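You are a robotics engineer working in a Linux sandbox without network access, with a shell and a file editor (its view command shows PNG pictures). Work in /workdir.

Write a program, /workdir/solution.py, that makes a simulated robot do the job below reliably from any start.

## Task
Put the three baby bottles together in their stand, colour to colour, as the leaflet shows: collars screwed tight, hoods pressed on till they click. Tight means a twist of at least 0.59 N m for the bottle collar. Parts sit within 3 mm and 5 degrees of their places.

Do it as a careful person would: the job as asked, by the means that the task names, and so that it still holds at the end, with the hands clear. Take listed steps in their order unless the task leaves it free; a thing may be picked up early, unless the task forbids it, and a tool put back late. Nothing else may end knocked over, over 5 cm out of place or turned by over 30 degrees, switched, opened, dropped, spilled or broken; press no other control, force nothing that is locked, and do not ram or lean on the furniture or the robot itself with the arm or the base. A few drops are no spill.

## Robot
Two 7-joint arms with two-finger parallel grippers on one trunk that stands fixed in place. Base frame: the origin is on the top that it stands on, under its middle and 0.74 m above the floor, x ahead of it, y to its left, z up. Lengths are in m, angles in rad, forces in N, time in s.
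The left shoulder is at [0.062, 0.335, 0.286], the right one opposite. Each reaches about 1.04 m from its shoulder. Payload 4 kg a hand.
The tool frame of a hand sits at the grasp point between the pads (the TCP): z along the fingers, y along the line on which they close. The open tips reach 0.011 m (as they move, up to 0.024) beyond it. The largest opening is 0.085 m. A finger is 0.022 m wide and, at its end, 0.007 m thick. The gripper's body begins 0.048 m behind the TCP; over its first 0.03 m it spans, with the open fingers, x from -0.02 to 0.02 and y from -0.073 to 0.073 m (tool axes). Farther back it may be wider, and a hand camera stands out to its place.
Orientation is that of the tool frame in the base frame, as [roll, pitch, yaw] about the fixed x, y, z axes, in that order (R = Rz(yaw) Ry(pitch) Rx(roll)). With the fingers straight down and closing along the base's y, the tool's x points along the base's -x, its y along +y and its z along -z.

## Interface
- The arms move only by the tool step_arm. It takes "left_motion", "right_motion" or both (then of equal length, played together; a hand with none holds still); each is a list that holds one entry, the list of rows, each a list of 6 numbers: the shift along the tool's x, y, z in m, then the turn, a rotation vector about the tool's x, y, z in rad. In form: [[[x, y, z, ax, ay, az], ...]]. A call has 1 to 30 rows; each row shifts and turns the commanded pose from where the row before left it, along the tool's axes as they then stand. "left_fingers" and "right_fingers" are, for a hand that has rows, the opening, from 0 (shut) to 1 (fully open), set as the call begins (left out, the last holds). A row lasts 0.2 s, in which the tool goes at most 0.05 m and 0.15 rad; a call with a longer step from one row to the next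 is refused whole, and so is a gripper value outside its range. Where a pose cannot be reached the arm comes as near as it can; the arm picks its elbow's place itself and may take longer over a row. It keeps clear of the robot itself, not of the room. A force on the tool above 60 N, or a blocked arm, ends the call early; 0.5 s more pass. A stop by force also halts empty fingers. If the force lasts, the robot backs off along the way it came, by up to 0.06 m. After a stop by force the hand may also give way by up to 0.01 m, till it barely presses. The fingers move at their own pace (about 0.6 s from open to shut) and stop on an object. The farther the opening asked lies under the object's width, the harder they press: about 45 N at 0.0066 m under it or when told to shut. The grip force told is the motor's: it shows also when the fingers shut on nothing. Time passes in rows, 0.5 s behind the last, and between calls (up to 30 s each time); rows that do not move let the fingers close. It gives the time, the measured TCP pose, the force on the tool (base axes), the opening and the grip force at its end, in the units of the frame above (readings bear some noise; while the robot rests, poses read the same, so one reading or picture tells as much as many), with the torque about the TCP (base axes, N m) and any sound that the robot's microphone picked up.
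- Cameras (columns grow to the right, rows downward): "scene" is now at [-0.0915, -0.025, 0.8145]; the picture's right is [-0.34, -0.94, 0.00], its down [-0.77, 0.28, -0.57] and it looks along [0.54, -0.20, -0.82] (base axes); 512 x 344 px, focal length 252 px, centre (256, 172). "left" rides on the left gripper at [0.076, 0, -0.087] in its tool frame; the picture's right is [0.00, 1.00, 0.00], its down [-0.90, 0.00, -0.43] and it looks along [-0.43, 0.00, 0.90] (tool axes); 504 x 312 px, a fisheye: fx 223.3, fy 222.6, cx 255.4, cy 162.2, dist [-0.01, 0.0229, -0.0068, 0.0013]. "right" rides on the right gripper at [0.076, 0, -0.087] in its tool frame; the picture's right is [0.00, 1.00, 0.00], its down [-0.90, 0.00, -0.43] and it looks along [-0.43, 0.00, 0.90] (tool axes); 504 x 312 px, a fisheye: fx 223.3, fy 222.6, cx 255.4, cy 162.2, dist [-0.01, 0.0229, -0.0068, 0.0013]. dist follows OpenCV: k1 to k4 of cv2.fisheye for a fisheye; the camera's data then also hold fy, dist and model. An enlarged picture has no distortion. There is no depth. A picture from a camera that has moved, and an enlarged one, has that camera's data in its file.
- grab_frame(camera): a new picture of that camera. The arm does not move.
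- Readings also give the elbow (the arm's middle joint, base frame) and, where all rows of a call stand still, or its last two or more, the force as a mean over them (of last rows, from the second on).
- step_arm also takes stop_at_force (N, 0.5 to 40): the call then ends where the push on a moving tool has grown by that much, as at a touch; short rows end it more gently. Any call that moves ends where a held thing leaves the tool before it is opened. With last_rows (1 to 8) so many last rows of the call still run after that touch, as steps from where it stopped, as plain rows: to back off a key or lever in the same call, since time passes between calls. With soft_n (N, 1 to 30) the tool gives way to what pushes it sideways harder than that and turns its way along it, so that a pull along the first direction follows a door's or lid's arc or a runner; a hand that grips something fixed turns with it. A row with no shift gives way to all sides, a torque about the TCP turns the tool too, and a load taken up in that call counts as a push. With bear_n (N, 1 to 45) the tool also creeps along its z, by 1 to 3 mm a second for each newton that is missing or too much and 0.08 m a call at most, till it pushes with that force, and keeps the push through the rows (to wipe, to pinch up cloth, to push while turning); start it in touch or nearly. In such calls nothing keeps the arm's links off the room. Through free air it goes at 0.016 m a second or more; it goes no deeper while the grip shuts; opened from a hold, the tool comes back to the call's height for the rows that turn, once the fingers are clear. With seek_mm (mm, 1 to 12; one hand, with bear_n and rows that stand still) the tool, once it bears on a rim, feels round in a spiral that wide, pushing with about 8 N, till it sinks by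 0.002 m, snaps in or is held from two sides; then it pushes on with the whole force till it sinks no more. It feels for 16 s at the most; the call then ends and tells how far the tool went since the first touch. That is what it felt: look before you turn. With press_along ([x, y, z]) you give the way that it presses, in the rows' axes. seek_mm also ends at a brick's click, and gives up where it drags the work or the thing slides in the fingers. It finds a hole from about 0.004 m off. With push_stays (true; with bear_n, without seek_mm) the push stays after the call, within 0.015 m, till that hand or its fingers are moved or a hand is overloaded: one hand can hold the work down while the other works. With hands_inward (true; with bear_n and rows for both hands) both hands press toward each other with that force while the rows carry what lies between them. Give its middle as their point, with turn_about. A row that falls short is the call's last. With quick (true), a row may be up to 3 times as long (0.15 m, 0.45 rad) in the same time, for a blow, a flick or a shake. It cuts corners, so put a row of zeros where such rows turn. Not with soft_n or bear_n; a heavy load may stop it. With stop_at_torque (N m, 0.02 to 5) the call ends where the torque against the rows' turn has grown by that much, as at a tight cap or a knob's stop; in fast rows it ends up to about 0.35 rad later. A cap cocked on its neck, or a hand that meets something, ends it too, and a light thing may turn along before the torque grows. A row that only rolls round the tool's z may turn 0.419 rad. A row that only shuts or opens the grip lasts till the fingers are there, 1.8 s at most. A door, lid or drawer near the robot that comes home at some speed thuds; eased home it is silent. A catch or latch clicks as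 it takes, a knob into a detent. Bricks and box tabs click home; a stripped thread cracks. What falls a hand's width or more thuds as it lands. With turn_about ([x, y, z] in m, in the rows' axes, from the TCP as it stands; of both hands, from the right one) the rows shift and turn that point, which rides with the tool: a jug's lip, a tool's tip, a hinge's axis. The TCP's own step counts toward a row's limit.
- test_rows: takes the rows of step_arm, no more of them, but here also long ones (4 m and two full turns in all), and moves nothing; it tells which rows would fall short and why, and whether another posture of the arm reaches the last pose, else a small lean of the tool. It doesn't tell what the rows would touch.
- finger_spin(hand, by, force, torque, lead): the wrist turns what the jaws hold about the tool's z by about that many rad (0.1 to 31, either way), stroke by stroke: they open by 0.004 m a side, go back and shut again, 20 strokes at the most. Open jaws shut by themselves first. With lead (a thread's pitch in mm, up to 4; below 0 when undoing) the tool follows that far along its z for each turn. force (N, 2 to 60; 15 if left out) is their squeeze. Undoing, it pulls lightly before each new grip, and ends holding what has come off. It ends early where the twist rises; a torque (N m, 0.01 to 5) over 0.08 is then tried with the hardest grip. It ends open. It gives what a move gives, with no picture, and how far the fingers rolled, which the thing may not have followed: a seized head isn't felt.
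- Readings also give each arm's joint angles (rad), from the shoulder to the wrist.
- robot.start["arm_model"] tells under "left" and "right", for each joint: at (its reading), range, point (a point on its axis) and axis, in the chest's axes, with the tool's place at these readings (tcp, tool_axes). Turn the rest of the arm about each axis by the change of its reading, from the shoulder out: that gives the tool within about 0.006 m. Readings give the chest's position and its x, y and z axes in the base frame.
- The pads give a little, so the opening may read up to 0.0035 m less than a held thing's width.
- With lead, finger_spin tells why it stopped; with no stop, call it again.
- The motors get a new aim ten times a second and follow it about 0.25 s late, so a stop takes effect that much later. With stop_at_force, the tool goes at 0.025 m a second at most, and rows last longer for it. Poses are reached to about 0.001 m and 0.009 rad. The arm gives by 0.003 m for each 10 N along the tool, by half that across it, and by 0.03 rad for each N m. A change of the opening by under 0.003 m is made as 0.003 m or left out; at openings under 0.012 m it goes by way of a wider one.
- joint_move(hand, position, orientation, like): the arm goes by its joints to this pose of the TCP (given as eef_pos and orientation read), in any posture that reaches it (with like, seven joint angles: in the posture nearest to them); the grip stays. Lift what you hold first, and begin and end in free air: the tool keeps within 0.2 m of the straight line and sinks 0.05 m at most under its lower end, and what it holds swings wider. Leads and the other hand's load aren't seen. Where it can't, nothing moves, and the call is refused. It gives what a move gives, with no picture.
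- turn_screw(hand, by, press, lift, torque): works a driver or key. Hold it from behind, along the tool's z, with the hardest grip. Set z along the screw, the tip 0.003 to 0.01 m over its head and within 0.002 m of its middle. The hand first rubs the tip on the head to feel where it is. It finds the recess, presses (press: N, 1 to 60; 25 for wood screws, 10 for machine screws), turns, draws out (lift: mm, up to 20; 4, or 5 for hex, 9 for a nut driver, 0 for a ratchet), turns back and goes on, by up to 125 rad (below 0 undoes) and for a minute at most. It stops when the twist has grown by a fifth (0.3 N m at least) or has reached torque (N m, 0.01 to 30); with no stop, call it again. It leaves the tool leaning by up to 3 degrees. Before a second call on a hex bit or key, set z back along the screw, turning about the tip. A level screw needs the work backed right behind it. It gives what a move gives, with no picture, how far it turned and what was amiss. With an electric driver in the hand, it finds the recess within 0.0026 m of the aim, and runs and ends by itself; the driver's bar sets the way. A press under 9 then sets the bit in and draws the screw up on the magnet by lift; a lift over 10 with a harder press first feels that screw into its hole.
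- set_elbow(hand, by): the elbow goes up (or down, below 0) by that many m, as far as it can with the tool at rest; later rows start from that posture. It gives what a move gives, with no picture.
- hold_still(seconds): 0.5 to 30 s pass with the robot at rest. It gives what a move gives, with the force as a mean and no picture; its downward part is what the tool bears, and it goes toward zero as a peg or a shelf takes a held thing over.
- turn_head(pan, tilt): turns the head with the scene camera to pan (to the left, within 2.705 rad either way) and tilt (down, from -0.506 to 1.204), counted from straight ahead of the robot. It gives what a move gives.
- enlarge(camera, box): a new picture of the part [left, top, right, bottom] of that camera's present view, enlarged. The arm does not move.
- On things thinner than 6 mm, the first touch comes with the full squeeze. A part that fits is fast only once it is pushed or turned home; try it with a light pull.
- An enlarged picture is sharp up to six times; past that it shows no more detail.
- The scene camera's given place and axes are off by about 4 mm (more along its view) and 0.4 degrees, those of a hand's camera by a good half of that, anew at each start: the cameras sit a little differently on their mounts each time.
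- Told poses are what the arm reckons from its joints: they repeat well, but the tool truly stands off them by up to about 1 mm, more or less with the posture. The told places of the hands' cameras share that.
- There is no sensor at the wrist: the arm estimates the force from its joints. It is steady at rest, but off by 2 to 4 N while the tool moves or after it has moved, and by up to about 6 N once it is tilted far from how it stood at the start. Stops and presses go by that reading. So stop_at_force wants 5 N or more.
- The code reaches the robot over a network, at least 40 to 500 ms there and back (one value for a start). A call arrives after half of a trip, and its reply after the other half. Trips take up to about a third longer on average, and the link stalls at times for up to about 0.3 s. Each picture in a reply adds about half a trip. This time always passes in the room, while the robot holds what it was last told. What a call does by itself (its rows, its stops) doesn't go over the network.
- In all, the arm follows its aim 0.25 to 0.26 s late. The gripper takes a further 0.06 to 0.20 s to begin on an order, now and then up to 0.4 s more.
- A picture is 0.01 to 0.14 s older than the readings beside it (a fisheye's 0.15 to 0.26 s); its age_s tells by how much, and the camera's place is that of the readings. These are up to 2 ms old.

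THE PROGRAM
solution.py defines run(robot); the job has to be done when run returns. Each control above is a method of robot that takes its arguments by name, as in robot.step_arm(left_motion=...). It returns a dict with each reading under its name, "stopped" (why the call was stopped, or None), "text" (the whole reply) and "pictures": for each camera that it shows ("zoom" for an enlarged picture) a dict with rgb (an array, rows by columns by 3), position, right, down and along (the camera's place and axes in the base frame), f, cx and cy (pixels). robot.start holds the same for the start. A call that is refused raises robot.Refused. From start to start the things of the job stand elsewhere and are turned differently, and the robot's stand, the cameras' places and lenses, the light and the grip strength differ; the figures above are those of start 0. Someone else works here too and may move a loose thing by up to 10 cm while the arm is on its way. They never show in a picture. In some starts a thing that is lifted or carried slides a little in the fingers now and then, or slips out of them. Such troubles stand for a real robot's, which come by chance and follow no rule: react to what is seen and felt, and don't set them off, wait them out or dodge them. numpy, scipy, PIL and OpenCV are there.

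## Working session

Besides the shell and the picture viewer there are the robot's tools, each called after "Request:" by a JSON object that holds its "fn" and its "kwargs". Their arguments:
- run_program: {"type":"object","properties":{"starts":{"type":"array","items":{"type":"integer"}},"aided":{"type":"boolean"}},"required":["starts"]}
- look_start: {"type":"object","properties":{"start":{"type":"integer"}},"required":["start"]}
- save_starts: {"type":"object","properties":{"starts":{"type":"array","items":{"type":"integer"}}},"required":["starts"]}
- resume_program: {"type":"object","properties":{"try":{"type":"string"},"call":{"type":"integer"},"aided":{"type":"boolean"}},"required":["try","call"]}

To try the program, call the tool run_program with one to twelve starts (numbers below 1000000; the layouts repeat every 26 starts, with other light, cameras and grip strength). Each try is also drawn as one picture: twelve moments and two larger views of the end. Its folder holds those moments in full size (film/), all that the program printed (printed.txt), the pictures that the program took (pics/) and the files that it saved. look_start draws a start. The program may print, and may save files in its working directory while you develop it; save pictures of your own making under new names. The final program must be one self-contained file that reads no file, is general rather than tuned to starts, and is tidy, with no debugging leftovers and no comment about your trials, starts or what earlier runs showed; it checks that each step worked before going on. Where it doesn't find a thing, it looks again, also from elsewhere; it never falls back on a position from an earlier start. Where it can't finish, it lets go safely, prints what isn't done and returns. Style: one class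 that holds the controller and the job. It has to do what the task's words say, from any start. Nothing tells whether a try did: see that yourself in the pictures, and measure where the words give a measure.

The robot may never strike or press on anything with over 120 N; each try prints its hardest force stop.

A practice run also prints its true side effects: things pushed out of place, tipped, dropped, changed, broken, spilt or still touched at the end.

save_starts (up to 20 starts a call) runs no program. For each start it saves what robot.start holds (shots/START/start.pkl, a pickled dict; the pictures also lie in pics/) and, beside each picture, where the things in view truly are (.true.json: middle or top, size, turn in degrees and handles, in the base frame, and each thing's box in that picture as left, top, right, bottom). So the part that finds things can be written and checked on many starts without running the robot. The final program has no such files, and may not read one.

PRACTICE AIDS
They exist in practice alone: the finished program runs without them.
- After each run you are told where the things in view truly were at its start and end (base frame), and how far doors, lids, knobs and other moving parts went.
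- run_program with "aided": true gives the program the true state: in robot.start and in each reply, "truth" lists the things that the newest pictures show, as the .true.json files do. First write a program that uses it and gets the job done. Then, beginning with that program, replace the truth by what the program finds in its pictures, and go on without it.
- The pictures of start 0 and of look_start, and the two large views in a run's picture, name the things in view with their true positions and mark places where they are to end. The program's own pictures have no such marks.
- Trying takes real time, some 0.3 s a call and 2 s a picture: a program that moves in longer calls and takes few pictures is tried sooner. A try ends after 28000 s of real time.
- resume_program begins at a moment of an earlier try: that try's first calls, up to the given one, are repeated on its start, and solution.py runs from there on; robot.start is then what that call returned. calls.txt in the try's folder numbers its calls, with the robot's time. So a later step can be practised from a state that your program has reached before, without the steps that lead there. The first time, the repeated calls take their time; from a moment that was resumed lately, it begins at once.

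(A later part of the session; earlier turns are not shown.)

```bash
cd /workdir && sed -n 420,800p job.py
```

```text
        def trust(thing):
            return thing.score - (0 if middle is None else max(0, np.linalg.norm(thing.foot - middle) - .65))
        parts = []
        for thing in sorted(self.seen, key=trust, reverse=True):
            apart = all(np.linalg.norm(thing.foot - other.foot) > .03 for other in parts)
            if (thing.kind, thing.colour) in wanted and trust(thing) > .48 and apart:
                wanted.remove((thing.kind, thing.colour))
                parts.append(thing)
        return parts

    def forget(self, foot):
        self.seen = [t for t in self.seen if np.linalg.norm((t.foot - foot)[:2]) > .03]

    def find_stand(self):
        """Sets the holes from the best three rings that lie in a row."""
        best = 0
        for rings in product(*([t for t in self.seen if t.kind == 'ring' and t.colour == c] for c in COLOURS)):
            feet = np.array([t.foot for t in rings])
            feet -= feet.mean(0)
            line = np.linalg.svd(feet)[2][0]
            places = np.argsort(np.argsort(feet @ line)) - 1
            score = sum(t.score for t in rings)
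            if abs(feet - PITCH * places[:, None] * line).max() < .008 and score > best:
                best = score
                self.holes = {rings[i].colour: rings[i].foot for i in np.argsort(places)}

    # ------------------------------------------------------------ reach and clearance

    def leeway(self, hand, point, yaw, tilt, opening, skip=None, carrying=False):
        """For tool poses: how far they lie within the arm's reach, and how far hand and arm keep from all else."""
        axes, shoulder = frames(yaw, tilt), self.shoulders[hand]
        wrist = point - HAND * axes[..., 2]
        span = np.linalg.norm(wrist - shoulder, axis=-1)
        line = unit(wrist - shoulder)
        foot = np.clip((UPPER_ARM ** 2 - FOREARM ** 2 + span ** 2) / (2 * span), 0, UPPER_ARM)[..., None]
        elbow = shoulder + foot * line + np.sqrt(UPPER_ARM ** 2 - foot ** 2) * unit(UP - line * line[..., 2:])
        forearm = unit(wrist - elbow)
        outward = level(self.bearing(hand, wrist))
        straight = (forearm * axes[..., 2]).sum(-1)
        side = forearm - straight[..., None] * axes[..., 2]
        roll = wrap(yaw - self.bearing(hand, point))
        last = roll + wrap(np.arctan2(*[((side + .25 * outward) * axes[..., i]).sum(-1) for i in (1, 0)]) - roll)
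        reach = np.min([UPPER_ARM + FOREARM - .008 - span, span - .255, .2 * (1.98 - np.arccos(np.clip(straight, -1, 1))),
                        .2 * (2.85 - abs(last)), .2 * ((side * outward).sum(-1) + .05),
                        np.linalg.norm((wrist - shoulder)[..., :2], axis=-1) - .12,
                        .2 * (2.7 - abs(self.bearing(hand, point)))], axis=0)

        balls = hand_balls(opening)
        if carrying and self.held:
            columns = COLUMNS[self.held.kind]
            radius = columns[0][0]
            heights = (.6 * radius, max(columns[-1][1] - radius, .6 * radius))
            balls = np.vstack([[(*(self.held.foot + z * self.held.axis), radius) for z in heights], balls])
        centres = point[..., None, :] + balls[:, :3] @ np.swapaxes(axes, -1, -2)
        own = np.minimum(to_segment(centres, shoulder * [1, 1, 0], shoulder) - .062,
                         to_segment(centres, shoulder, elbow[..., None, :]) - .058) - balls[:, 3]
        links = [wrist + (elbow - wrist) * s for s in (.25, .5, .75, 1)] + [elbow + (shoulder - elbow) * s for s in (.25, .5)]
        centres = np.concatenate([centres, np.stack(links, -2)], -2)
        radii = np.r_[balls[:, 3], [.052] * len(links)]
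        gaps = self.distance(hand, centres, skip) - radii
        above = centres[..., 2] - radii + np.where(radii < .015, .05, -.004)
        return reach, np.minimum(np.minimum(gaps, above).min(-1), own.min(-1))

    def distance(self, hand, points, skip=None):
        """The distance from points to the nearest thing, less a margin for how well its place is known."""
        other = self.shoulders[HANDS[hand == 'left']]
        gaps = [to_segment(points, a, b) - r for a, b, r in (
            (other * [1, 1, 0], other + .75 * UP, .07),
            (np.array([.01, 0, .02]), np.array([-.07, 0, .06]), .055),
            (np.array([0, 0, .08]), np.array([-.16, 0, .85]), .038))]
        things = self.loose() + [t for c in self.holes for t in self.stack(c)]
        columns = [(*t.foot[:2], r, t.foot[2] + h) for t in things for r, h in COLUMNS[t.kind]
                   if skip is None or np.linalg.norm((t.foot - skip)[:2]) > .025]
        if columns:
            x, y, r, top = np.array(columns).T
            gaps.append(outside(np.hypot(points[..., :1] - x, points[..., 1:2] - y) - r, points[..., 2:] - top).min(-1) - .002)
        if self.holes:
            middle, line = self.stand()
            gaps.append(outside(abs((points - middle) @ line) - STAND[0] / 2,
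                                abs((points - middle) @ np.cross(line, UP)) - STAND[1] / 2, points[..., 2] - STAND[2]) - .003)
        air = self.open_air + [t.foot[:2] + .13 * CIRCLE for t in things] + [h[:2] + .15 * CIRCLE for h in self.holes.values()]
        if self.leaflet is not None:
            x, y, yaw = self.leaflet
            u, v, z = (points - [x, y, 0]) @ level(yaw), (points - [x, y, 0]) @ level(yaw + np.pi / 2), points[..., 2]
            face = (z * SHEET[1] - v * SHEET[2]) / np.hypot(*SHEET[1:])
            gaps.append(outside(abs(u) - SHEET[0] / 2, np.max([face, v - .195, z - SHEET[2]], axis=0)) - .015)
            air.append(sheet_points(self.leaflet, np.array([0, 1.]), np.array([1.4, 1.4]))[:, :2])
        # Walls can only be outside the hull of places that are known to be free.
        walls = ConvexHull(np.concatenate(air)).equations
        gaps.append(.04 - (points[..., :2] @ walls[:, :2].T + walls[:, 2]).max(-1))
        return np.min(gaps, axis=0)

    def effort(self, hand, kind, foot, opening, rise):
        """For each tilt and roll, how awkward it is to hold a part at this foot and lift it; infinite if it can't be."""
        tilt, roll = np.meshgrid(TILTS, ROLLS, indexing='ij')
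        yaw = self.bearing(hand, foot) + roll
        point = grip_point(kind, foot, yaw, tilt)
        reach, gap = np.min([self.leeway(hand, point + z * UP, yaw, tilt, opening, foot) for z in (0, rise)], axis=0)
        cost = (3 * abs(tilt) - tilt * (tilt < 0) + .1 * roll ** 2
                + 3 * np.maximum(1 - gap / .025, 0) ** 2 + 1.5 * np.maximum(1 - reach / .025, 0) ** 2)
        return np.where((reach > 0) & (gap > 0), cost, np.inf)

    def switch_cost(self, hand):
        return .6 * (hand != self.hand) + .6 * (hand not in self.mount_errors)

    def plan(self, part, seat):
        """The easiest arm, tilt and yaws that take a part from where it stands to a seat."""
        grip = GRIPS[part.kind]
        plans = []
        for hand in HANDS:
            take = self.effort(hand, part.kind, part.foot, grip.around, .13 if part.kind == 'bottle' else .08)
            give = self.effort(hand, part.kind, seat, grip.width + .012, .13 if part.kind == 'bottle' else .07)
            for tilt, a, b in zip(TILTS, take, give):
                plans.append(Thing(cost=a.min() + b.min() + self.switch_cost(hand), hand=hand, tilt=tilt, part=part, seat=seat,
                                   take=self.bearing(hand, part.foot) + ROLLS[a.argmin()],
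                                   give=self.bearing(hand, seat) + ROLLS[b.argmin()]))
        return min(plans, key=lambda p: p.cost)

    def plan_strokes(self, colour):
        """The easiest arm and tilt to screw a collar with, and the yaws between which it can turn."""
        foot = np.array([*self.holes[colour][:2], SEATS['collar']])
        plans = []
        for hand in HANDS:
            for tilt, costs in zip(TILTS, self.effort(hand, 'collar', foot, .058, .05)):
                for low, high in product(range(len(ROLLS)), repeat=2):
                    if 4 <= high - low <= 28:
                        cost = costs[low:high + 1].max() + 3 / (ROLLS[high] - ROLLS[low]) + self.switch_cost(hand)
                        plans.append((cost, hand, tilt, *(self.bearing(hand, foot) + ROLLS[[high, low]])))
        cost, hand, tilt, first, last = min(plans)
        return Thing(cost=cost, hand=hand, tilt=tilt, first=first, last=last)

    # ------------------------------------------------------------ moving

    def play(self, rows, opening=None, **options):
        """Plays rows with the working hand; tells why they ended early, if they did."""
        if opening is not None:
            options[self.hand + '_fingers'] = min(float(opening) / .085, 1.)
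        for i in range(0, len(rows), 30):
            reply = self.call('step_arm', **{self.hand + '_motion': [np.array(rows[i:i + 30], float).tolist()]}, **options)
            if reply['stopped']:
                return reply['stopped']
        return None

    def rows_through(self, poses, step=.045):
        (point, axes), rows = self.pose(), []
        for goal, goal_axes in poses:
            shift, turn = goal - point, Rotation.from_matrix(axes.T @ goal_axes).as_rotvec()
            count = int(max(np.linalg.norm(shift) / step, np.linalg.norm(turn) / .145)) + 1
            for _ in range(count):
                rows.append([*(shift @ axes / count), *(turn / count)])
                axes = axes @ turned(turn / count)
            point = goal
        return rows

    def glide(self, point, axes=None, opening=None, via=(), within=.003, step=.045, **options):
        """Moves through free air, then corrects until the TCP is that near the point."""
        axes = self.pose()[1] if axes is None else axes
        for _ in range(4):
            stopped = self.play(self.rows_through([*via, (point, axes)], step) + [STILL] * 2, opening, **options)
            if stopped:
                raise RuntimeError(f'a move was stopped: {stopped}')
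            here, turn = self.pose()
            miss = np.linalg.norm(here - point) + .05 * Rotation.from_matrix(turn.T @ axes).magnitude()
            if miss < within or miss > .04:
                break
            via, opening = (), None
        if miss > max(2 * within, .004):
            raise RuntimeError(f'the arm fell {miss * 1000:.0f} mm short')

    def travel(self, point, yaw, tilt, opening=None, within=.004):
        """Goes to a pose by the shortest of a family of arcs around the shoulder that keeps clear of everything."""
        hand, shoulder = self.hand, self.shoulders[self.hand]
        start, goal = (np.array([np.linalg.norm((p - shoulder)[:2]), self.bearing(hand, p), p[2],
                                 wrap(a - self.bearing(hand, p)), b]) for p, a, b in (self.stance(), (point, yaw, tilt)))
        share = np.linspace(0, 1, 31)
        paths = []
        for lift, swing, rising in product((0, .04, .08, .14, .22), (0, .06, -.06, .14, -.14), (0, .2)):
            across = np.clip((share - rising) / (1 - 2 * rising), 0, 1)
            path = start + (goal - start) * across[:, None]
            path[:, 0] += swing * np.sin(np.pi * across)
            top = max(start[2], goal[2]) + lift
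            path[:, 2] = (np.interp(share, [0, rising, 1 - rising, 1], [start[2], top, top, goal[2]]) if rising
                          else path[:, 2] + lift * np.sin(np.pi * share) ** .5)
            paths.append(path)

        def unfold(path):
            r, bearing, z, roll, lean = np.moveaxis(path, -1, 0)
            return shoulder * [1, 1, 0] + level(bearing) * r[..., None] + UP * z[..., None], bearing + roll, lean

        points, yaws, tilts = unfold(np.array(paths))
        reach, gap = self.leeway(hand, points, yaws, tilts, max(opening or 0, self.opening()), carrying=True)
        beats = np.maximum(np.linalg.norm(np.diff(points, axis=1), axis=-1) / .04,
                           np.hypot(np.diff(yaws), np.diff(tilts)) / .13)
        harm = sum(np.maximum(np.minimum(m[:, [0, -1]].min(1) - .002, floor) - m.min(1), 0) for m, floor in ((gap, .008), (reach, 0)))
        cost = beats.sum(1) + 8 * (beats * np.maximum(1 - gap[:, 1:] / .035, 0) ** 2).sum(1) + 1e4 * harm
        best = cost.argmin()
        if harm[best] > .012:
            raise RuntimeError('no clear way there')
        clock = np.r_[0, np.cumsum(beats[best] + 1e-6)]
        ticks = np.linspace(0, clock[-1], int(clock[-1]) + 2)[1:-1]
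        points, yaws, tilts = unfold(np.stack([np.interp(ticks, clock, column) for column in paths[best].T], -1))
        self.glide(point, frames(yaw, tilt), opening, list(zip(points, frames(yaws, tilts))), within)

    def posture(self, hand, angles):
        """The TCP, the tool axes and all joint angles of a posture that faces the way the arm first did."""
        model = self.models[hand]
        angles = [self.homes[hand] * model['axis'][0][2], *angles]
        point, axes = np.array(model['tcp']), np.array(model['tool_axes']).T
        for i in reversed(range(7)):
            turn = turned(unit(np.array(model['axis'][i])) * (angles[i] - model['at'][i]))
            point, axes = model['point'][i] + turn @ (point - model['point'][i]), turn @ axes
        return point + self.chest, axes, angles

    def fold(self, hand, angles):
        point, axes, angles = self.posture(hand, angles)
        self.call('joint_move', hand=hand, position=point.tolist(), like=[float(a) for a in angles],
                  orientation=Rotation.from_matrix(axes).as_euler('xyz').tolist())

    def park(self):
        if self.hand:
            self.travel(self.posture(self.hand, READY)[0], self.homes[self.hand], 0., within=.02)
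            self.fold(self.hand, PARKED)
            self.hand = None

    def bring_out(self, hand):
        if hand != self.hand:
            self.park()
            self.fold(hand, READY)
            self.hand = hand

    def rise(self, by, opening=None):
        self.glide(self.pose()[0] + by * UP, opening=opening, within=.02)

    def lower(self, by):
        """Goes straight down until something is touched, by that much at most."""
        point, axes = self.pose()
        return self.play(self.rows_through([(point - by * UP, axes)], .01) + [STILL], stop_at_force=7)

    def bear(self, force, count, shift=0 * UP, turn=0 * UP, about=None, **options):
        """Presses down while that many rows share a shift and a turn about a point, given in base axes."""
        point, axes = self.pose()
        rows = [[*(shift @ turned(turn * i / count) @ axes / count), *(turn @ axes / count)] for i in range(count)]
        if about is not None:
            options['turn_about'] = ((about - point) @ axes).tolist()
        return self.play(rows, bear_n=force, press_along=(-UP @ axes).tolist(), **options)

    def ease(self):
        self.bear(5, 4)

    # ------------------------------------------------------------ looking

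    def camera_at(self, point, axes):
        lens = self.lenses[self.hand]
        return {**lens, 'position': point + axes @ lens['position'], **{k: axes @ lens[k] for k in ('right', 'down', 'along')}}

    def picture(self, box):
        """An enlarged picture of the working hand's camera, with the camera's true place."""
        view = dict(self.call('enlarge', camera=self.hand, box=[int(v) for v in box])['pictures']['zoom'])
        shift, turn = np.split(self.mount_errors.get(self.hand, np.zeros(6)), 2)
        point, axes = self.pose()
        camera = self.camera_at(point, axes)
        view.update({k: turned(axes @ turn) @ camera[k] for k in ('right', 'down', 'along')})
        view['position'] = camera['position'] + axes @ shift
        return view

    def close_up(self, things, margin):
        camera = self.camera_at(*self.pose())
        pixels = np.concatenate([project(camera, rims(t)).reshape(-1, 2) for t in things])
        margin *= camera['f'] / np.linalg.norm(things[-1].foot - camera['position'])
        limits = np.array(camera['rgb'].shape[1::-1])
        return self.picture([*np.clip(pixels.min(0) - margin, 0, limits - 40), *np.clip(pixels.max(0) + margin, 40, limits)])

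    def in_hand(self, point, axes):
        return solid(self.held.kind, self.held.colour, point + axes @ self.held.foot, axes @ self.held.axis)

    def hiding(self, target, point, axes, opening, held=True):
        """Blocks that cover, from a hand pose, whatever may hide the target or be taken for it."""
        blocks = [point + block @ axes.T for block in finger_blocks(opening)]
        eye = self.camera_at(point, axes)['position']
        others = [self.in_hand(point, axes)] if self.held and held else []
        for thing in self.loose() + [t for c in self.holes for t in self.stack(c) + [solid('ring', c, self.holes[c])]]:
            in_front = np.linalg.norm(rims(thing).mean((0, 1)) - eye) < np.linalg.norm(target.foot - eye)
            itself = held and np.linalg.norm((thing.foot - target.foot)[:2]) < .03
            if not itself and (thing.colour == target.colour or in_front and thing.kind != 'ring'):
                others.append(thing)
        for thing in others:
            outline = [(r + .003, z + .003 * np.sign(z - .005)) for r, z in OUTLINES[thing.kind]]
            blocks.append(circles(outline, thing.foot, thing.axis))
        return blocks

    def viewpoint(self, things, hover, yaw, tilt, opening):
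        """The place near the hover point from which the hand's camera sees the topmost of these things best."""
        top, axes = things[-1], frames(yaw, tilt)
        shifts = np.array(list(product((0, .02, -.02, .04, -.04, .065, -.065, .09, -.09, .12, -.12), (0, .06, -.06), (0, .03, .07))))
        points = hover + shifts @ np.array([level(yaw), level(yaw + np.pi / 2), UP])
        reach, gap = self.leeway(self.hand, points, np.full(len(points), yaw), np.full(len(points), tilt), opening, carrying=True)
        costs = 6 * np.linalg.norm(shifts, axis=1) + 100 * np.maximum(.012 - gap, 0) + 300 * np.maximum(.002 - reach, 0)
        best = (np.inf, hover)
        for cost, point in sorted(zip(costs, points), key=lambda pair: pair[0]):
            if cost >= best[0]:
                break
            camera = self.camera_at(point, axes)
            sight = unit(rims(top).mean((0, 1)) - camera['position'])
            drawn = silhouette(np.zeros(camera['rgb'].shape[:2], np.uint8), lambda p: project(camera, p),
                               camera['position'], [top], top.colour)
            free = np.pad(np.ones(np.array(drawn.shape) - 60, np.uint8), 30)
            for block in self.hiding(top, point, axes, opening):
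                paint(free, project(camera, block), 0)
            cost += 4 * (1 - (drawn * free).sum() / (drawn.sum() + 1)) + 2 * max(np.arccos(sight @ camera['along']) - .35, 0)
            if top.kind == 'bottle':
                cost += 8 * max(.45 - np.arccos(min(abs(sight @ top.axis), 1)), 0)
            if cost < best[0]:
                best = (cost, point)
        return best[1]

    def locate(self, things):
        """Looks closely at a part, or at a ring with what stands in it, and fits where they stand."""
        top = things[-1]
        view = self.close_up([t for t in things if t.colour == top.colour], .022)
        hidden = self.hiding(top, *self.pose(), self.opening())
        with_ring = len(things) > 1 and things[0].colour == top.colour

        def model(x):
            return [solid(t.kind, t.colour, [*(x[2:] if with_ring and t.kind == 'ring' else x[:2]), t.foot[2]], t.axis) for t in things]

        rough = match(view, top.colour, lambda x: model(np.r_[x, x]), top.foot[:2], hidden, 64, (6., 3., 1.2))
        fit = match(view, top.colour, model, np.tile(rough.x, 1 + with_ring), hidden, blurs=(2.5, 1.2))
        fit.view = view
        return fit

    def inspect(self, things, hover, yaw, tilt, opening=None):
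        """Goes to see these things from near a hover point, and gives their fit."""
        self.travel(self.viewpoint(things, hover, yaw, tilt, opening or self.opening()), yaw, tilt, opening)
        return self.locate(things)

    def pile(self, colour):
        """What can be seen at a hole, the topmost thing last."""
        things = [solid('ring', colour, self.holes[colour])] + self.stack(colour)
        if things[-1].kind == 'collar':
            things[-2] = solid('dome', colour, things[-2].foot)
        return things

    def calibrate(self):
        """Finds how the hand's camera truly sits, by viewing one thing with the wrist turned several ways."""
        targets = [[p] for p in self.loose() if p.kind != 'bottle']
        targets += [self.pile(c) for c in self.holes if self.fitted[c][-1:] != ['bottle']]
        choices = []
        for things, tilt in product(targets, (0., .4, -.35)):
            top, poses = things[-1], []
            for (back, rise), roll in product(((-.005, .07), (.06, .09)), np.linspace(-2.2, 2.2, 9)):
                yaw = self.bearing(self.hand, top.foot) + roll
                point = top.foot + UP * (OUTLINES[top.kind][-1][1] + rise) - (back + .1 * tilt) * level(yaw)
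                poses.append((point, yaw))
            points, yaws = map(np.array, zip(*poses))
            reach, gap = self.leeway(self.hand, points, yaws, np.full(len(yaws), tilt), .085)
            usable = ((reach > .005) & (gap > .015)).reshape(2, -1)
            worth = usable.sum() - 8 * abs(tilt) + 2 * (top.kind in ('ring', 'collar'))
            if usable.any(1).all():
                rounds = [np.flatnonzero(row) + len(row) * i for i, row in enumerate(usable)]
                picks = [r[np.round(np.linspace(0, len(r) - 1, 3)).astype(int)] for r in rounds]
                choices.append((worth, things, tilt, [poses[i] for i in sorted({*picks[0], *picks[1]}, key=lambda i: (i % 9, i))]))
        if not choices:
            raise RuntimeError('nothing in reach to check the camera on')
        _, things, tilt, poses = max(choices, key=lambda c: c[0])
        system, sides = [np.c_[np.diag([.1] * 3 + [.05] * 3), np.zeros((6, 2))]], [np.zeros(6)]
        for point, yaw in poses:
            self.travel(point, yaw, tilt, .085)
            fit = self.locate(things)
            if fit.score < .7:
                self.lost(things[-1])
            things, axes = fit.things, self.pose()[1]
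            if fit.shown > .8:
                sight = rims(things[-1]).mean((0, 1)) - fit.view['position']
                onto_level = np.c_[np.eye(2), -sight[:2] / sight[2]] @ axes
                system.append(np.c_[onto_level, onto_level @ np.cross(np.eye(3), sight @ axes).T, -np.eye(2)])
                sides.append(-things[-1].foot[:2])
        system, sides = np.vstack(system), np.concatenate(sides)
        errors = np.linalg.lstsq(system, sides, rcond=None)[0]
        self.misfit = (system @ errors - sides)[6:]
        if len(sides) < 12 or abs(self.misfit).max() > .001:
```

```bash
cd /workdir && sed -n 800,1200p job.py
```

```text
        if len(sides) < 12 or abs(self.misfit).max() > .001:
            raise RuntimeError('the views for checking the camera disagree')
        self.mount_errors[self.hand] = errors[:6]

    def gauge(self, lifted):
        """Measures how the held part sits between the fingers: across them as it is taken, and later how far it slid."""
        point, axes = self.pose()
        was = self.in_hand(point, axes)
        view = self.close_up([was], .014)
        hidden = self.hiding(was, point, axes, self.opening(), held=False)
        ahead = np.cross(axes[:, 1], was.axis)
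        ways = np.array([axes[:, 1], was.axis if lifted else ahead])
        fit = match(view, was.colour, lambda x: [solid(was.kind, was.colour, was.foot + x @ ways, was.axis)], [0, 0], hidden)
        self.gauged = fit, view, hidden, was
        if fit.score > .7:
            self.held.foot = (fit.things[0].foot - point) @ axes

    def survey(self, pan):
        """Looks over the table with the scene camera."""
        self.park()
        self.call('turn_head', pan=float(np.clip(pan, -2.7, 2.7)), tilt=1.05)
        whole = self.call('grab_frame', camera='scene')['pictures']['scene']
        height, width = whole['rgb'].shape[:2]
        views = [dict(self.call('enlarge', camera='scene', box=[int(v) for v in (x * width, y * height, (x + .4) * width, (y + .4) * height)])['pictures']['zoom'])
                 for x, y in product((0, .3, .6), repeat=2)]
        if self.leaflet is None:
            sure = sorted((t for view in views for t in sightings(view) if t.kind in ('collar', 'hood', 'ring')), key=lambda t: -t.score)
            if sure:
                pose, score = find_leaflet(whole, np.median([t.foot for t in sure[:12]], axis=0))
                self.leaflet = pose if score > .7 else None
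        for view in views:
            self.note(view)

    def note(self, view, hidden=()):
        """Keeps what a picture shows of loose parts."""
        hidden = list(hidden) + [rims(t) for c in self.holes for t in self.stack(c)]
        if self.leaflet is not None:
            hidden += [sheet_points(self.leaflet, np.array([a, a + .25] * 2), np.array([0, 0, 1, 1.])) for a in np.arange(4) / 4]
        self.seen += sightings(view, hidden)
        if not self.holes:
            self.find_stand()

    def look_around(self):
        point, axes = self.pose()
        height, width = self.lenses[self.hand]['rgb'].shape[:2]
        for x, y in product((.1, .45), (0, .33)):
            view = self.picture([x * width, y * height, (x + .45) * width, (y + .5) * height])
            self.note(view, [point + block @ axes.T for block in finger_blocks(self.opening())])

    def look_from(self, hand, point, yaw, tilt):
        reach, gap = self.leeway(hand, point, np.array(yaw), np.array(tilt), .085)
        if reach > 0 and gap > .01:
            self.bring_out(hand)
            self.travel(point, yaw, tilt, .085)
            self.look_around()

    def search(self, found, near=None):
        """Looks from more and more places until found() holds."""
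        def looks():
            if near is not None and self.hand:
                bearing = self.bearing(self.hand, near)
                far = np.clip(np.linalg.norm((near - self.shoulders[self.hand])[:2]), .3, .55)
                yield self.look_from(self.hand, self.shoulders[self.hand] * [1, 1, 0] + far * level(bearing) + .3 * UP, bearing, .15)
            if near is not None or not self.seen:
                yield self.survey(self.first_pan)
            if self.leaflet is None:
                for side in (.8, -.8):
                    yield self.survey(self.first_pan + side)
            known = [t.foot for t in self.loose()] + list(self.holes.values())
            middle = np.median(known, axis=0) if known else np.zeros(3)
            for hand in sorted(HANDS, key=lambda h: np.linalg.norm(self.shoulders[h] - middle)):
                for side, (far, tilt) in product((0, .7, -.7), ((.33, .05), (.45, .5))):
                    bearing = self.bearing(hand, middle) + side
                    yield self.look_from(hand, self.shoulders[hand] * [1, 1, 0] + far * level(bearing) + .42 * UP, bearing, tilt)
            for side in (.8, -.8):
                yield self.survey(self.first_pan + side)
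        return found() or any(found() for _ in looks())

    def all_found(self):
        return bool(self.holes) and len(self.loose()) + sum(map(len, self.fitted.values())) == len(KINDS) * len(COLOURS)

    def lost(self, thing):
        """Looks for what isn't where it was seen, then has the step begin anew."""
        raise RuntimeError(f'the {thing.colour} {thing.kind} was not where it had been seen')

    # ------------------------------------------------------------ handling parts

    def take(self, part, yaw, tilt):
        grip, rise = GRIPS[part.kind], .09 if part.kind == 'bottle' else .07
        fit = self.inspect([part], grip_point(part.kind, part.foot, yaw, tilt) + rise * UP, yaw, tilt, grip.around)
        if fit.score < .7:
            self.lost(part)
        self.forget(part.foot)
        part.foot, part.score = fit.things[0].foot, 1.
        self.seen.append(part)
        point, axes = grip_point(part.kind, part.foot, yaw, tilt), frames(yaw, tilt)
        if self.leeway(self.hand, point, np.array(yaw), np.array(tilt), grip.around, part.foot)[1] < -.002:
            raise RuntimeError(f'no room for the fingers at the {part.kind}')
        over = OUTLINES[part.kind][-1][1] - grip.tips + .012
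        self.travel(point + over * UP, yaw, tilt, within=.002)
        self.glide(point, axes, within=.001, stop_at_force=12)
        self.play([STILL] * 2, grip.shut)
        if not self.gripping() or abs(self.opening() - grip.width) > .005:
            self.play([STILL], grip.around)
            self.rise(rise)
            raise RuntimeError(f'the fingers missed the {part.kind}')
        point, axes = self.pose()
        self.held = solid(part.kind, part.colour, (part.foot - point) @ axes * [1, 0, 1], UP @ axes)
        self.held.origin = (part.foot, yaw, tilt)
        self.forget(part.foot)
        self.gauge(lifted=False)
        self.rise(.085 if part.kind == 'bottle' else .06)

    def let_go(self):
        self.play([STILL], GRIPS[self.held.kind].width + .012)
        self.held = None

    def held_foot(self):
        if not self.gripping():
            raise RuntimeError(f'the {self.held.kind} has slipped out')
        return self.in_hand(*self.pose()).foot

    def align(self, spot):
        """Brings the held part right above a spot."""
        for _ in range(6):
            miss = (spot - self.held_foot()) * [1, 1, 0]
            if np.linalg.norm(miss) < .0005:
                break
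            self.play([[*(miss @ self.pose()[1]), 0, 0, 0], STILL, STILL])

    def check_hole(self, colour, hover, yaw, tilt, opening=None):
        """Looks at a hole and gives the foot of the topmost thing in it."""
        fit = self.inspect(self.pile(colour), hover, yaw, tilt, opening)
        if fit.score < .6:
            raise RuntimeError(f'the {colour} place in the stand looks wrong')
        self.holes[colour] = np.r_[fit.things[0].foot[:2], SEATS['ring']]
        return fit.things[-1].foot

    def put(self, colour, yaw, tilt):
        """Sets the held part in its place at the hole of this colour."""
        kind, axes = self.held.kind, frames(yaw, tilt)
        top, rim, slack = {'bottle': (.034, .034, .015), 'teat': (.115, .115, .003),
                           'collar': (.15, .118, .004), 'hood': (.15, .122, .004)}[kind]
        for offset in [0 * UP, 0 * UP, *(.0013 * level(yaw + np.array([0, 2, 1, 3]) * np.pi / 2))]:
            hover = np.r_[self.holes[colour][:2], max(top + .03, .135)] - axes @ self.held.foot
            spot = self.check_hole(colour, hover, yaw, tilt) * [1, 1, 0] + offset
            self.held_foot()
            self.gauge(lifted=True)
            over = spot - axes @ self.held.foot
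            way = [(np.r_[over[:2], self.pose()[0][2]], axes), (over + (top + .012) * UP, axes)]
            self.glide(over + (rim + .008) * UP, axes, via=way, step=.02)
            self.align(spot)
            self.lower(self.held_foot()[2] - RESTS[kind] + .003)
            if self.held_foot()[2] < RESTS[kind] + slack:
                break
            self.rise(top + .025 - self.held_foot()[2])
        else:
            raise RuntimeError(f'the {kind} does not go in')
        if kind == 'hood':
            self.press_home(colour, 26)
        self.let_go()
        self.fitted[colour].append(kind)
        self.rise(.075)
        self.check_hole(colour, self.pose()[0], yaw, tilt)

    def press_home(self, colour, force):
        self.sounds = ''
        self.bear(force, 10)
        self.ease()
        if 'snap' in self.sounds or 'click' in self.sounds:
            self.fast.add(('hood', colour))

    def snap(self, colour):
        """Presses on the top of a hood with the shut fingers until it clicks."""
        foot = self.stack(colour)[-1].foot
        plan = self.plan(solid('crown', colour, foot), foot)
        self.work_with(plan.hand)
        foot = self.check_hole(colour, grip_point('crown', foot, plan.take, plan.tilt) + .04 * UP, plan.take, plan.tilt, .06)
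        point = grip_point('crown', foot, plan.take, plan.tilt)
        self.travel(point + .04 * UP, plan.take, plan.tilt, 0., within=.002)
        self.lower(.046)
        self.press_home(colour, 45)
        if self.pose()[0][2] < point[2] - .004:
            self.fast.add(('hood', colour))
        self.rise(.05)
        if ('hood', colour) not in self.fast:
            raise RuntimeError('the hood does not click')

    def regrip(self, foot, yaw, tilt):
        """Turns the open fingers around a collar on its bottle to this yaw, and shuts them."""
        here, bearing = self.stance()[1], self.bearing(self.hand, foot)
        yaws = bearing + np.linspace(wrap(here - bearing), wrap(yaw - bearing), 12)[1:]
        poses = [(screw_point(foot, y, tilt), frames(y, tilt)) for y in yaws]
        self.glide(*poses[-1], via=poses[:-1], within=.0015)
        self.play([STILL] * 2, GRIPS['collar'].shut)
        if abs(self.opening() - GRIPS['collar'].width) > .003:
            raise RuntimeError('the fingers missed the collar')

    def run_down(self, foot, plan):
        """Turns a collar, pressing on it so that the bottle stays still, until it meets its seat."""
        span = plan.first - plan.last
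        for _ in range(int(12 / span) + 1):
            self.regrip(foot, plan.first, plan.tilt)
            self.bear(24, 4)
            stopped = self.bear(24, int(span / .14) + 1, turn=-span * UP, about=foot, stop_at_torque=.22)
            if not stopped:
                self.ease()
            self.play([STILL], .058)
            foot[2] = max(foot[2] - THREAD * ((plan.first - self.stance()[1] + .1) % (2 * np.pi)), SEATS['collar'])
            if stopped and foot[2] < SEATS['collar'] + .002:
                break

    def tighten(self, foot, plan, press):
        """Leans the bottle until it wedges in its hole and can't spin, and twists the collar; tells if it got tight."""
        middle, line = self.stand()
        way = line if (middle - foot) @ line > 0 else -line
        yaw = min(np.linspace(plan.last + .55, plan.first, 20), key=lambda y: abs(level(y - .2) @ line))
        self.regrip(foot, yaw, plan.tilt)
        upright = self.pose()
        pivot, lean = np.r_[foot[:2], .02], np.radians(7) * np.cross(UP, way)
        axis = turned(lean) @ UP
        idle = self.force()
        self.bear(press, 4)
        self.bear(press, 6, turn=lean, about=pivot)
        pushed = 0.
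        while (idle - self.force()) @ way < .42 * press and pushed < .016:
            self.bear(press, 2, shift=.002 * way)
            pushed += .002
        centre = self.pose()[0] + self.pose()[1] @ ((foot - upright[0]) @ upright[1])
        stopped = self.bear(press, 17, shift=.004 * way, turn=-.5 * axis, about=centre, stop_at_torque=.8)
        tight = 'torque' in (stopped or '')
        if not stopped:
            self.bear(press, 4, shift=-(pushed + .004) * way)
            self.ease()
        self.play([STILL], .056)
        self.glide(screw_point(foot, self.stance()[1], plan.tilt), frames(self.stance()[1], plan.tilt), within=.005)
        return tight

    def screw(self, colour):
        """Screws a collar tight."""
        plan = self.plan_strokes(colour)
        self.work_with(plan.hand)
        hover = screw_point(self.stack(colour)[-1].foot, plan.first, plan.tilt) + .075 * UP
        foot = self.check_hole(colour, hover, plan.first, plan.tilt, .058)
        point = screw_point(foot, plan.first, plan.tilt)
        self.travel(point + .055 * UP, plan.first, plan.tilt)
        self.glide(point, frames(plan.first, plan.tilt), within=.002, stop_at_force=12)
        self.run_down(foot, plan)
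        if any(self.tighten(foot, plan, press) for press in (25, 28, 28)):
            self.fast.add(('collar', colour))
        self.rise(.075)
        if ('collar', colour) not in self.fast:
            raise RuntimeError('the collar did not get tight')
        self.check_hole(colour, self.pose()[0], *self.stance()[1:])

    # ------------------------------------------------------------ the job

    def work_with(self, hand):
        self.bring_out(hand)
        if hand not in self.mount_errors:
            self.calibrate()

    def fit_next(self, kind):
        plans = [(self.plan(part, np.array([*self.holes[c][:2], SEATS[kind]])), c)
                 for part in self.loose() if part.kind == kind for c in COLOURS
                 if part.colour in (c, 'amber') and len(self.fitted[c]) == KINDS.index(kind)]
        plan, colour = min(plans, key=lambda p: p[0].cost)
        self.work_with(plan.hand)
        self.take(plan.part, plan.take, plan.tilt)
        self.put(colour, plan.give, plan.tilt)

    def advance(self):
        """Does the next step of the leaflet; tells whether there was one."""
        for kind in KINDS:
            for colour in COLOURS:
                if kind in ('collar', 'hood') and kind in self.fitted[colour] and (kind, colour) not in self.fast:
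                    (self.screw if kind == 'collar' else self.snap)(colour)
                    return True
            if any(kind not in parts for parts in self.fitted.values()):
                self.fit_next(kind)
                return True
        return False

    def put_back(self):
        foot, yaw, tilt = self.held.origin
        self.travel(foot + .07 * UP - frames(yaw, tilt) @ self.held.foot, yaw, tilt)
        self.lower(.073)

    def recover(self):
        """Frees the hand after a step has failed, and parks the arm."""
        if self.hand:
            if self.held and self.gripping():
                self.rise(max(.17 - self.held_foot()[2], .01))
                self.put_back()
            self.held = None
            self.play([STILL], min(self.opening() + .012, .085))
            self.rise(max(.23 - self.pose()[0][2], .01))
            self.park()
        self.seen = []

    def run(self):
        for self.hand in HANDS:
            self.rise(.36 - self.pose()[0][2])
        for hand in HANDS:
            self.fold(hand, READY)
            self.fold(hand, PARKED)
        self.hand = None
        for _ in range(4):
            if not self.search(self.all_found):
                print('parts are missing')
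                break
            try:
                while self.advance():
                    pass
                break
            except (RuntimeError, self.robot.Refused) as trouble:
                print(f'Starting the step anew: {trouble}')
                self.recover()
        self.park()


def run(robot):
    BottleAssembler(robot).run()
```

```bash
cd /workdir && cat dev/wrap.py && cat solution.py && ls runs | tail -20
```

```text
"""dev wrapper: logs everything to log.txt, compares with truth, saves fits"""
import sys,pickle,time,traceback
sys.path.insert(0,'/workdir')
import job
from job import *
np.set_printoptions(precision=4,suppress=True,linewidth=200)
N={'bottle':'baby bottle','teat':'bottle teat','dome':'bottle teat','collar':'bottle collar','hood':'bottle hood','ring':'bottle stand'}
def mm(v,d=1): return '('+' '.join('%.*f'%(d,x*1000) for x in np.ravel(v))+')'
def ff(v,d=0): return '('+' '.join('%.*f'%(d,x) for x in np.ravel(v))+')'
class Dev(job.BottleAssembler):
    def __init__(s,robot):
        s.f=open('log.txt','w'); s.n=0; s.truth=robot.start.get('truth') or []; s.aided=bool(s.truth); s.fits=[]; s.t0=time.time(); s.notes=[]
        super().__init__(robot)
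    def log(s,*a): print(*a,file=s.f,flush=True)
    def call(s,name,**k):
        s.n+=1
        r=super().call(name,**k)
        if r.get('truth'): s.truth=r['truth']
        h=s.hand or k.get('hand')
        if name in('step_arm','joint_move') and h:
            o=' '.join('%s=%.3g'%(a.split('_')[-1][:4] if a!='bear_n' else 'bear',b*(85 if 'fing' in a else 1)) for a,b in k.items() if isinstance(b,(int,float)))
            rows=k.get(h+'_motion',[[]])[0]
            extra=[l[:60] for l in r['text'].split('\n') if not l.startswith(('t:','left_','right_','chest','head')) and 'joints allow' not in l and l.strip()]
            p,R=s.pose(h)
            s.log('  #%d %s%d %s p%s y%.2f t%.2f F%s T%s w%.1f g%.0f'%(s.n,name[0]+h[0],len(rows),o,mm(p),np.arctan2(R[0,1],-R[1,1]),np.arctan2(R[2,0],-R[2,2]),ff(r[h+'_wrist_force']),ff(r[h+'_ft_torque'],2),r[h+'_gripper_width']*1000,r[h+'_finger_force']),*extra)
        return r
    def true(s,kind,xy):
        T=[t for t in s.truth if t['name']==N[kind]]
        if not T: return None
        if kind=='ring':
            t=T[0]; T=[dict(t,centre=np.array(t['centre'])+k*.0825*level(np.radians(t['yaw']))) for k in(-1,0,1)]
        return min(T,key=lambda t:np.linalg.norm(np.array(t['centre'][:2])-xy[:2]))
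    def show(s,tag,fit,extra=''):
        top=fit.things[-1]; t=s.true(top.kind,top.foot)
        mid=top.foot+top.axis*OUTLINES[top.kind][-1][1]/2
        s.log('  FIT%d@%d %s %s %s s%.2f v%.2f x%s'%(len(s.fits),s.n,tag,top.colour,top.kind,fit.score,fit.shown,mm(fit.x)),'' if t is None else 'err%s dz%.1f tilt%s'%(mm(mid[:2]-t['centre'][:2]),(top.foot[2]-t['foot_top_z'][0])*1000,t['tilt']),extra)
        a,b,c=fit.canvas; im=(np.dstack([(1-c)*.5,b*c,a])*255).astype(np.uint8); cv2.putText(im,'%d %.2f'%(len(s.fits),fit.score),(0,10),0,.35,(255,255,255)); s.fits.append(cv2.resize(im,(128,128)))
    def locate(s,things,*a,**k):
        fit=super().locate(things,*a,**k); s.show('loc',fit); return fit
    def gauge(s,lifted):
        r=super().gauge(lifted)
        fit,view,hidden,was=s.gauged; axes=s.pose()[1]; ahead=np.cross(axes[:,1],was.axis); now=fit.things[0]
        def model(x):
            axis=turned(axes[:,1]*x[3]/.02)@now.axis
            return [solid(now.kind,now.colour,now.foot+x[0]*ahead+x[1]*axes[:,1]+x[2]*now.axis+(GRIPS[now.kind].tips+.006)*(now.axis-axis),axis)]
        a=match(view,was.colour,lambda x:model([*x,0]),[0,0,0],hidden,blurs=(2.5,1.2)); b=match(view,was.colour,model,[*a.x,0],hidden,blurs=(2.5,1.2))
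        s.show('slid' if lifted else 'took',fit,'3p%s 4p%s %.2f'%(mm(a.x),mm(b.x),b.score))
        if lifted and abs(fit.x[1])>.002: s.notes.append('%s slid %.0f'%(was.kind,fit.x[1]*1000))
        return r
    def calibrate(s):
        s.log('== calibrate',s.hand)
        try: super().calibrate()
        finally: s.log('  mount',mm(s.mount_errors.get(s.hand,np.zeros(1))),'misfit',mm(abs(getattr(s,'misfit',np.zeros(1))).max(),2))
    def state(s,xy,r=.04):
        if s.aided: s.log('  TRUE',' '.join('%s%s y%d t%d z%s;'%(t['name'].split()[-1],mm(t['centre'][:2],0),t['yaw'],t['tilt'],t['foot_top_z'][0]) for t in s.truth if np.linalg.norm(np.array(t['centre'][:2])-xy[:2])<r or 'stand' in t['name']))
    def search(s,*a,**k):
        r=super().search(*a,**k); s.log('== search',r,'leaflet',s.leaflet,'holes',{c:mm(h[:2],0) for c,h in s.holes.items()})
        s.log('    ','; '.join('%s %s%s %.2f %s'%(p.colour[0],p.kind,mm(p.foot[:2],0),p.score,(lambda t:'' if t is None else 'e%.0f'%(np.linalg.norm(p.foot[:2]-t['centre'][:2])*1000))(s.true(p.kind,p.foot))) for p in s.loose()))
        return r
    def rel(s,foot):
        if not s.aided: return
        s.call('enlarge',camera=s.hand,box=[150,60,350,260]); a,b=s.true('collar',foot),s.true('bottle',foot)
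        s.log('  REL',a and b and (a['yaw']-b['yaw'])%360,'bottle',b and b['yaw'])
    def tighten(s,foot,plan,press):
        s.rel(foot); s.log('== tighten',press,'tilt %.2f'%plan.tilt); r=super().tighten(foot,plan,press); s.log('  tight',r); s.rel(foot)
        if not r: s.notes.append('loose')
        return r
    def check_hole(s,colour,*a,**k):
        try: return super().check_hole(colour,*a,**k)
        finally: s.state(s.holes[colour],.02)
    def recover(s):
        s.log('== recover',traceback.format_exc()[-300:]); s.notes.append('recover@%d'%s.n); return super().recover()
    def run(s):
        try: super().run()
        except BaseException:
            s.log(traceback.format_exc()); print(traceback.format_exc()[-300:])
        finally:
            if s.fits:
                F=s.fits+[s.fits[0]*0]*(-len(s.fits)%12); cv2.imwrite('fits.png',np.vstack([np.hstack(F[i:i+12]) for i in range(0,len(F),12)]))
            print('real %.0fs'%(time.time()-s.t0),[len(v) for c,v in s.fitted.items()],len(s.fast),s.notes)
def logged(name):
    def f(s,*a,**k):
        s.log('==',name,*['%s %s %s'%(x.colour,x.kind,mm(x.foot,0)) if hasattr(x,'foot') else np.round(x,2) if isinstance(x,float) else x for x in a if not callable(x) and not hasattr(x,'first')])
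        return getattr(job.BottleAssembler,name)(s,*a,**k)
    setattr(Dev,name,f)
for n in ('take','put','screw','snap','survey','look_from','put_back'):
    if hasattr(job.BottleAssembler,n): logged(n)
def run(robot): Dev(robot).run()
import sys; sys.path.insert(0,'/workdir/dev')
from wrap import run as go
def run(robot): go(robot)
018_start34
018_start35
018_start36
018_start37
019_start38
019_start39
019_start40
019_start41
019_start42
019_start43
019_start44
020_start45
021_start45
021_start46
022_start45
022_start47
022_start48
022_start49
022_start50
022_start51
```

```bash
cd /workdir/runs/022_start49 && grep -n "== " log.txt | tail -32 | cut -c1-150; n=$(grep -n "== snap" log.txt | head -1 | cut -d: -f1); sed -n "$((n-42)),$((n+14))p" log.txt | cut -c1-220
```

```text
174:== screw blue
201:== tighten 25 tilt 0.00
220:== tighten 28 tilt 0.00
240:== tighten 28 tilt 0.00
261:== take green collar (653 -173 0) -1.0 0.0
269:== put green 0.54 0.0
281:== screw green
310:== tighten 25 tilt 0.00
326:== take pink collar (402 -67 0) 0.66 0.14
334:== put pink 0.37 0.14
346:== screw pink
387:== tighten 25 tilt 0.14
409:== tighten 28 tilt 0.14
431:== take blue hood (509 -185 0) 0.32 0.0
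439:== put blue 0.45 0.0
453:== snap blue
462:== take green hood (331 -234 0) 0.77 0.0
470:== put green 0.54 0.0
489:== snap green
498:== take pink hood (329 -151 0) 0.59 0.14
506:== put pink 0.38 0.14
520:== snap pink
529:== recover ~~~~^^^^^^^^
541:== search True leaflet [ 0.5458  0.0516 -0.0896] holes {'pink': '(703 -78)', 'blue': '(624 -60)', 'green': '(544 -42)'}
543:== snap pink
553:== recover ~~~~^^^^^^^^
565:== search True leaflet [ 0.5458  0.0516 -0.0896] holes {'pink': '(703 -78)', 'blue': '(624 -60)', 'green': '(544 -42)'}
567:== snap pink
577:== recover ~~~~^^^^^^^^
589:== search True leaflet [ 0.5458  0.0516 -0.0896] holes {'pink': '(703 -78)', 'blue': '(624 -60)', 'green': '(544 -42)'}
591:== snap pink
601:== recover ~~~~^^^^^^^^
  #362 sr2 fing=30 p(705.7 -80.7 121.9) y1.50 t0.14 F(-1 0 1) T(0.06 -0.13 0.05) w46.1 g42
  #363 sr4 bear=28 p(707.3 -80.6 121.2) y1.50 t0.15 F(-6 -3 22) T(0.05 0.46 0.13) w46.1 g42
  #364 sr6 bear=28 p(698.3 -77.9 121.6) y1.49 t0.13 F(-2 -4 27) T(0.14 0.72 0.03) w46.3 g42
  #365 sr2 bear=28 p(697.8 -77.7 121.7) y1.49 t0.13 F(-1 -4 28) T(0.21 0.56 -0.02) w46.3 g42
  #366 sr2 bear=28 p(697.1 -77.8 121.6) y1.49 t0.13 F(-0 -4 28) T(0.16 0.47 -0.06) w46.3 g41
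  #367 sr2 bear=28 p(696.2 -77.6 121.8) y1.49 t0.13 F(2 -4 27) T(0.16 0.19 -0.07) w46.3 g42
  #368 sr2 bear=28 p(695.6 -77.5 121.9) y1.49 t0.13 F(3 -4 27) T(0.08 0.04 -0.08) w46.3 g42
  #369 sr2 bear=28 p(695.0 -77.4 122.0) y1.49 t0.13 F(5 -4 27) T(0.08 -0.10 -0.07) w46.3 g41
  #370 sr2 bear=28 p(694.3 -77.6 121.9) y1.49 t0.13 F(8 -3 27) T(0.01 -0.18 -0.08) w46.3 g41
  #371 sr2 bear=28 p(693.8 -77.6 122.0) y1.49 t0.13 F(9 -4 28) T(0.00 -0.22 -0.05) w46.3 g42
  #372 sr2 bear=28 p(693.2 -77.5 122.2) y1.49 t0.13 F(13 -3 27) T(0.04 -0.34 -0.04) w46.3 g42
  #373 sr17 bear=28 torq=0.8 p(691.7 -76.4 122.1) y1.21 t0.16 F(1 0 2) T(0.16 0.56 0.02) w46.3 g42 stopped in row 11 (right hand): the torque grew by the amoun
  #374 sr1 fing=56 p(691.4 -77.2 121.3) y1.21 t0.16 F(-1 -1 0) T(0.19 0.01 0.07) w55.9 g0
  #375 sr4  p(705.6 -80.7 121.9) y1.21 t0.14 F(-0 0 2) T(-0.03 -0.04 0.07) w55.9 g0
  tight True
  REL 196.0 bottle -156.0
  #377 sr4  p(705.1 -80.9 197.4) y1.21 t0.14 F(-0 0 0) T(0.14 -0.10 0.08) w55.9 g0
  #378 sr3  p(705.2 -80.9 196.9) y1.20 t0.14 F(-1 0 1) T(0.09 -0.08 0.01) w55.9 g0
  FIT56@379 loc pink collar s0.90 v1.00 x(706.1 -78.1 704.7 -78.5) err(-0.9 -0.1) dz0.0 tilt0 
  TRUE stand(626 -60) y167 t0 z0.0; bottle(707 -78) y-156 t0 z0.006; teat(706 -78) y1 t0 z0.109; collar(707 -78) y40 t0 z0.103;
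== take blue hood (509 -185 0) 0.32 0.0
  #380 sr10 fing=62 p(509.4 -185.5 108.2) y0.32 t0.00 F(-0 -1 1) T(0.44 0.00 0.03) w61.9 g0
  FIT57@381 loc blue hood s0.95 v1.00 x(510.5 -190.6) err(-0.5 0.4) dz0.0 tilt0 
  #382 sr3  p(510.4 -190.4 78.0) y0.32 t-0.00 F(0 0 1) T(0.01 0.20 -0.03) w61.9 g0
  #383 sr3 forc=12 p(510.8 -190.5 37.7) y0.32 t0.00 F(-0 -1 2) T(0.24 0.12 0.25) w61.9 g0
  #384 sr2 fing=40 p(511.0 -190.5 38.2) y0.32 t0.00 F(-0 -1 2) T(0.26 0.14 0.24) w43.7 g18
  FIT58@385 took blue hood s0.92 v0.85 x(0.7 -0.4) err(-0.0 0.0) dz-0.0 tilt0 3p(2.8 0.2 -3.2) 4p(0.9 0.3 -1.6 -2.7) 0.94
  #386 sr4  p(510.8 -189.8 98.1) y0.32 t0.00 F(0 0 1) T(0.07 0.05 0.03) w43.7 g18
== put blue 0.45 0.0
  #387 sr8  p(607.0 -70.4 247.7) y0.44 t0.00 F(-1 -1 2) T(0.28 -0.06 0.21) w43.7 g18
  FIT59@388 loc blue collar s0.86 v1.00 x(625.8 -60.3 624.4 -59.7) err(-1.2 0.7) dz0.0 tilt0 
  TRUE stand(626 -60) y167 t0 z0.0; bottle(627 -61) y-28 t0 z0.006; teat(627 -61) y-180 t0 z0.109; collar(627 -61) y-135 t0 z0.103;
  FIT60@389 slid blue hood s0.91 v0.85 x(-0.2 -0.5) err(0.0 0.2) dz-1.0 tilt0 3p(2.8 0.2 -2.6) 4p(0.1 0.3 -0.2 -2.2) 0.93
  #390 sr9  p(625.7 -59.7 168.8) y0.45 t0.00 F(-1 -1 1) T(0.24 -0.11 0.02) w47.3 g32
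  #391 sr3 forc=7 p(625.6 -59.6 154.6) y0.45 t0.00 F(-1 -1 -0) T(0.30 -0.06 0.07) w47.3 g42
  #392 sr10 bear=26 p(628.2 -58.9 152.7) y0.45 t0.02 F(-6 -4 26) T(0.18 0.03 -0.11) w47.3 g42
  #393 sr4 bear=5 p(627.4 -59.0 153.0) y0.45 t0.01 F(-1 -2 5) T(0.31 -0.13 -0.08) w47.3 g41
  #394 sr1 fing=56 p(627.3 -59.0 153.1) y0.45 t0.01 F(-1 -2 -0) T(0.28 -0.04 -0.12) w55.9 g0
  #395 sr4  p(626.6 -58.9 223.8) y0.45 t-0.01 F(-1 0 1) T(0.13 -0.14 -0.01) w55.9 g0
  #396 sr3  p(626.6 -59.0 223.6) y0.44 t-0.00 F(-1 2 0) T(0.12 -0.05 -0.03) w55.9 g0
  FIT61@397 loc blue hood s0.79 v1.00 x(626.5 -59.7 624.2 -60.0) err(0.5 0.3) dz4.0 tilt0 
  TRUE stand(626 -60) y167 t0 z0.0; bottle(627 -60) y-28 t0 z0.006; teat(627 -61) y-180 t0 z0.109; collar(627 -60) y-135 t0 z0.103; hood(626 -60) y-68 t0 z0.115;
== snap blue
  #398 sr3 fing=60 p(623.6 -60.0 228.0) y0.45 t0.00 F(-1 1 0) T(0.11 -0.07 0.08) w60.0 g0
  FIT62@399 loc blue hood s0.78 v1.00 x(626.3 -59.6 624.2 -59.7) err(0.3 0.4) dz4.0 tilt0 
  TRUE stand(626 -60) y167 t0 z0.0; bottle(627 -60) y-28 t0 z0.006; teat(627 -61) y-180 t0 z0.109; collar(627 -60) y-135 t0 z0.103; hood(626 -60) y-68 t0 z0.115;
  #400 sr3 fing=0 p(626.6 -59.3 226.3) y0.45 t0.00 F(-1 0 2) T(0.04 -0.05 0.04) w0.0 g33
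  #401 sr6 forc=7 p(627.2 -59.5 182.8) y0.45 t0.00 F(-1 -0 4) T(0.12 0.08 0.23) w0.0 g32
  #402 sr10 bear=45 p(628.8 -58.7 181.3) y0.45 t0.01 F(-9 -4 45) T(-0.27 0.65 0.10) w0.0 g32 heard: snap
  #403 sr4 bear=5 p(627.5 -59.0 181.4) y0.45 t0.00 F(-0 0 7) T(0.05 0.22 0.07) w0.0 g32
  #404 sr4  p(627.0 -59.5 226.0) y0.45 t-0.00 F(-0 -0 0) T(0.22 0.09 0.21) w0.0 g34
== take green hood (331 -234 0) 0.77 0.0
  #405 sr12 fing=62 p(331.8 -234.2 107.6) y0.76 t0.00 F(0 0 1) T(0.08 0.16 0.04) w61.9 g0
  FIT63@406 loc green hood s0.91 v1.00 x(330.5 -240.1) err(-1.5 -1.1) dz0.0 tilt0 
  #407 sr3  p(329.8 -239.8 78.2) y0.77 t-0.00 F(-1 0 0) T(0.07 0.03 0.01) w61.9 g0
  #408 sr3 forc=12 p(330.8 -240.0 37.5) y0.77 t0.00 F(-1 -0 1) T(0.19 -0.02 0.06) w61.9 g0
  #409 sr2 fing=40 p(330.8 -239.9 38.0) y0.77 t0.00 F(-1 -0 1) T(0.18 -0.04 0.06) w43.9 g18
```

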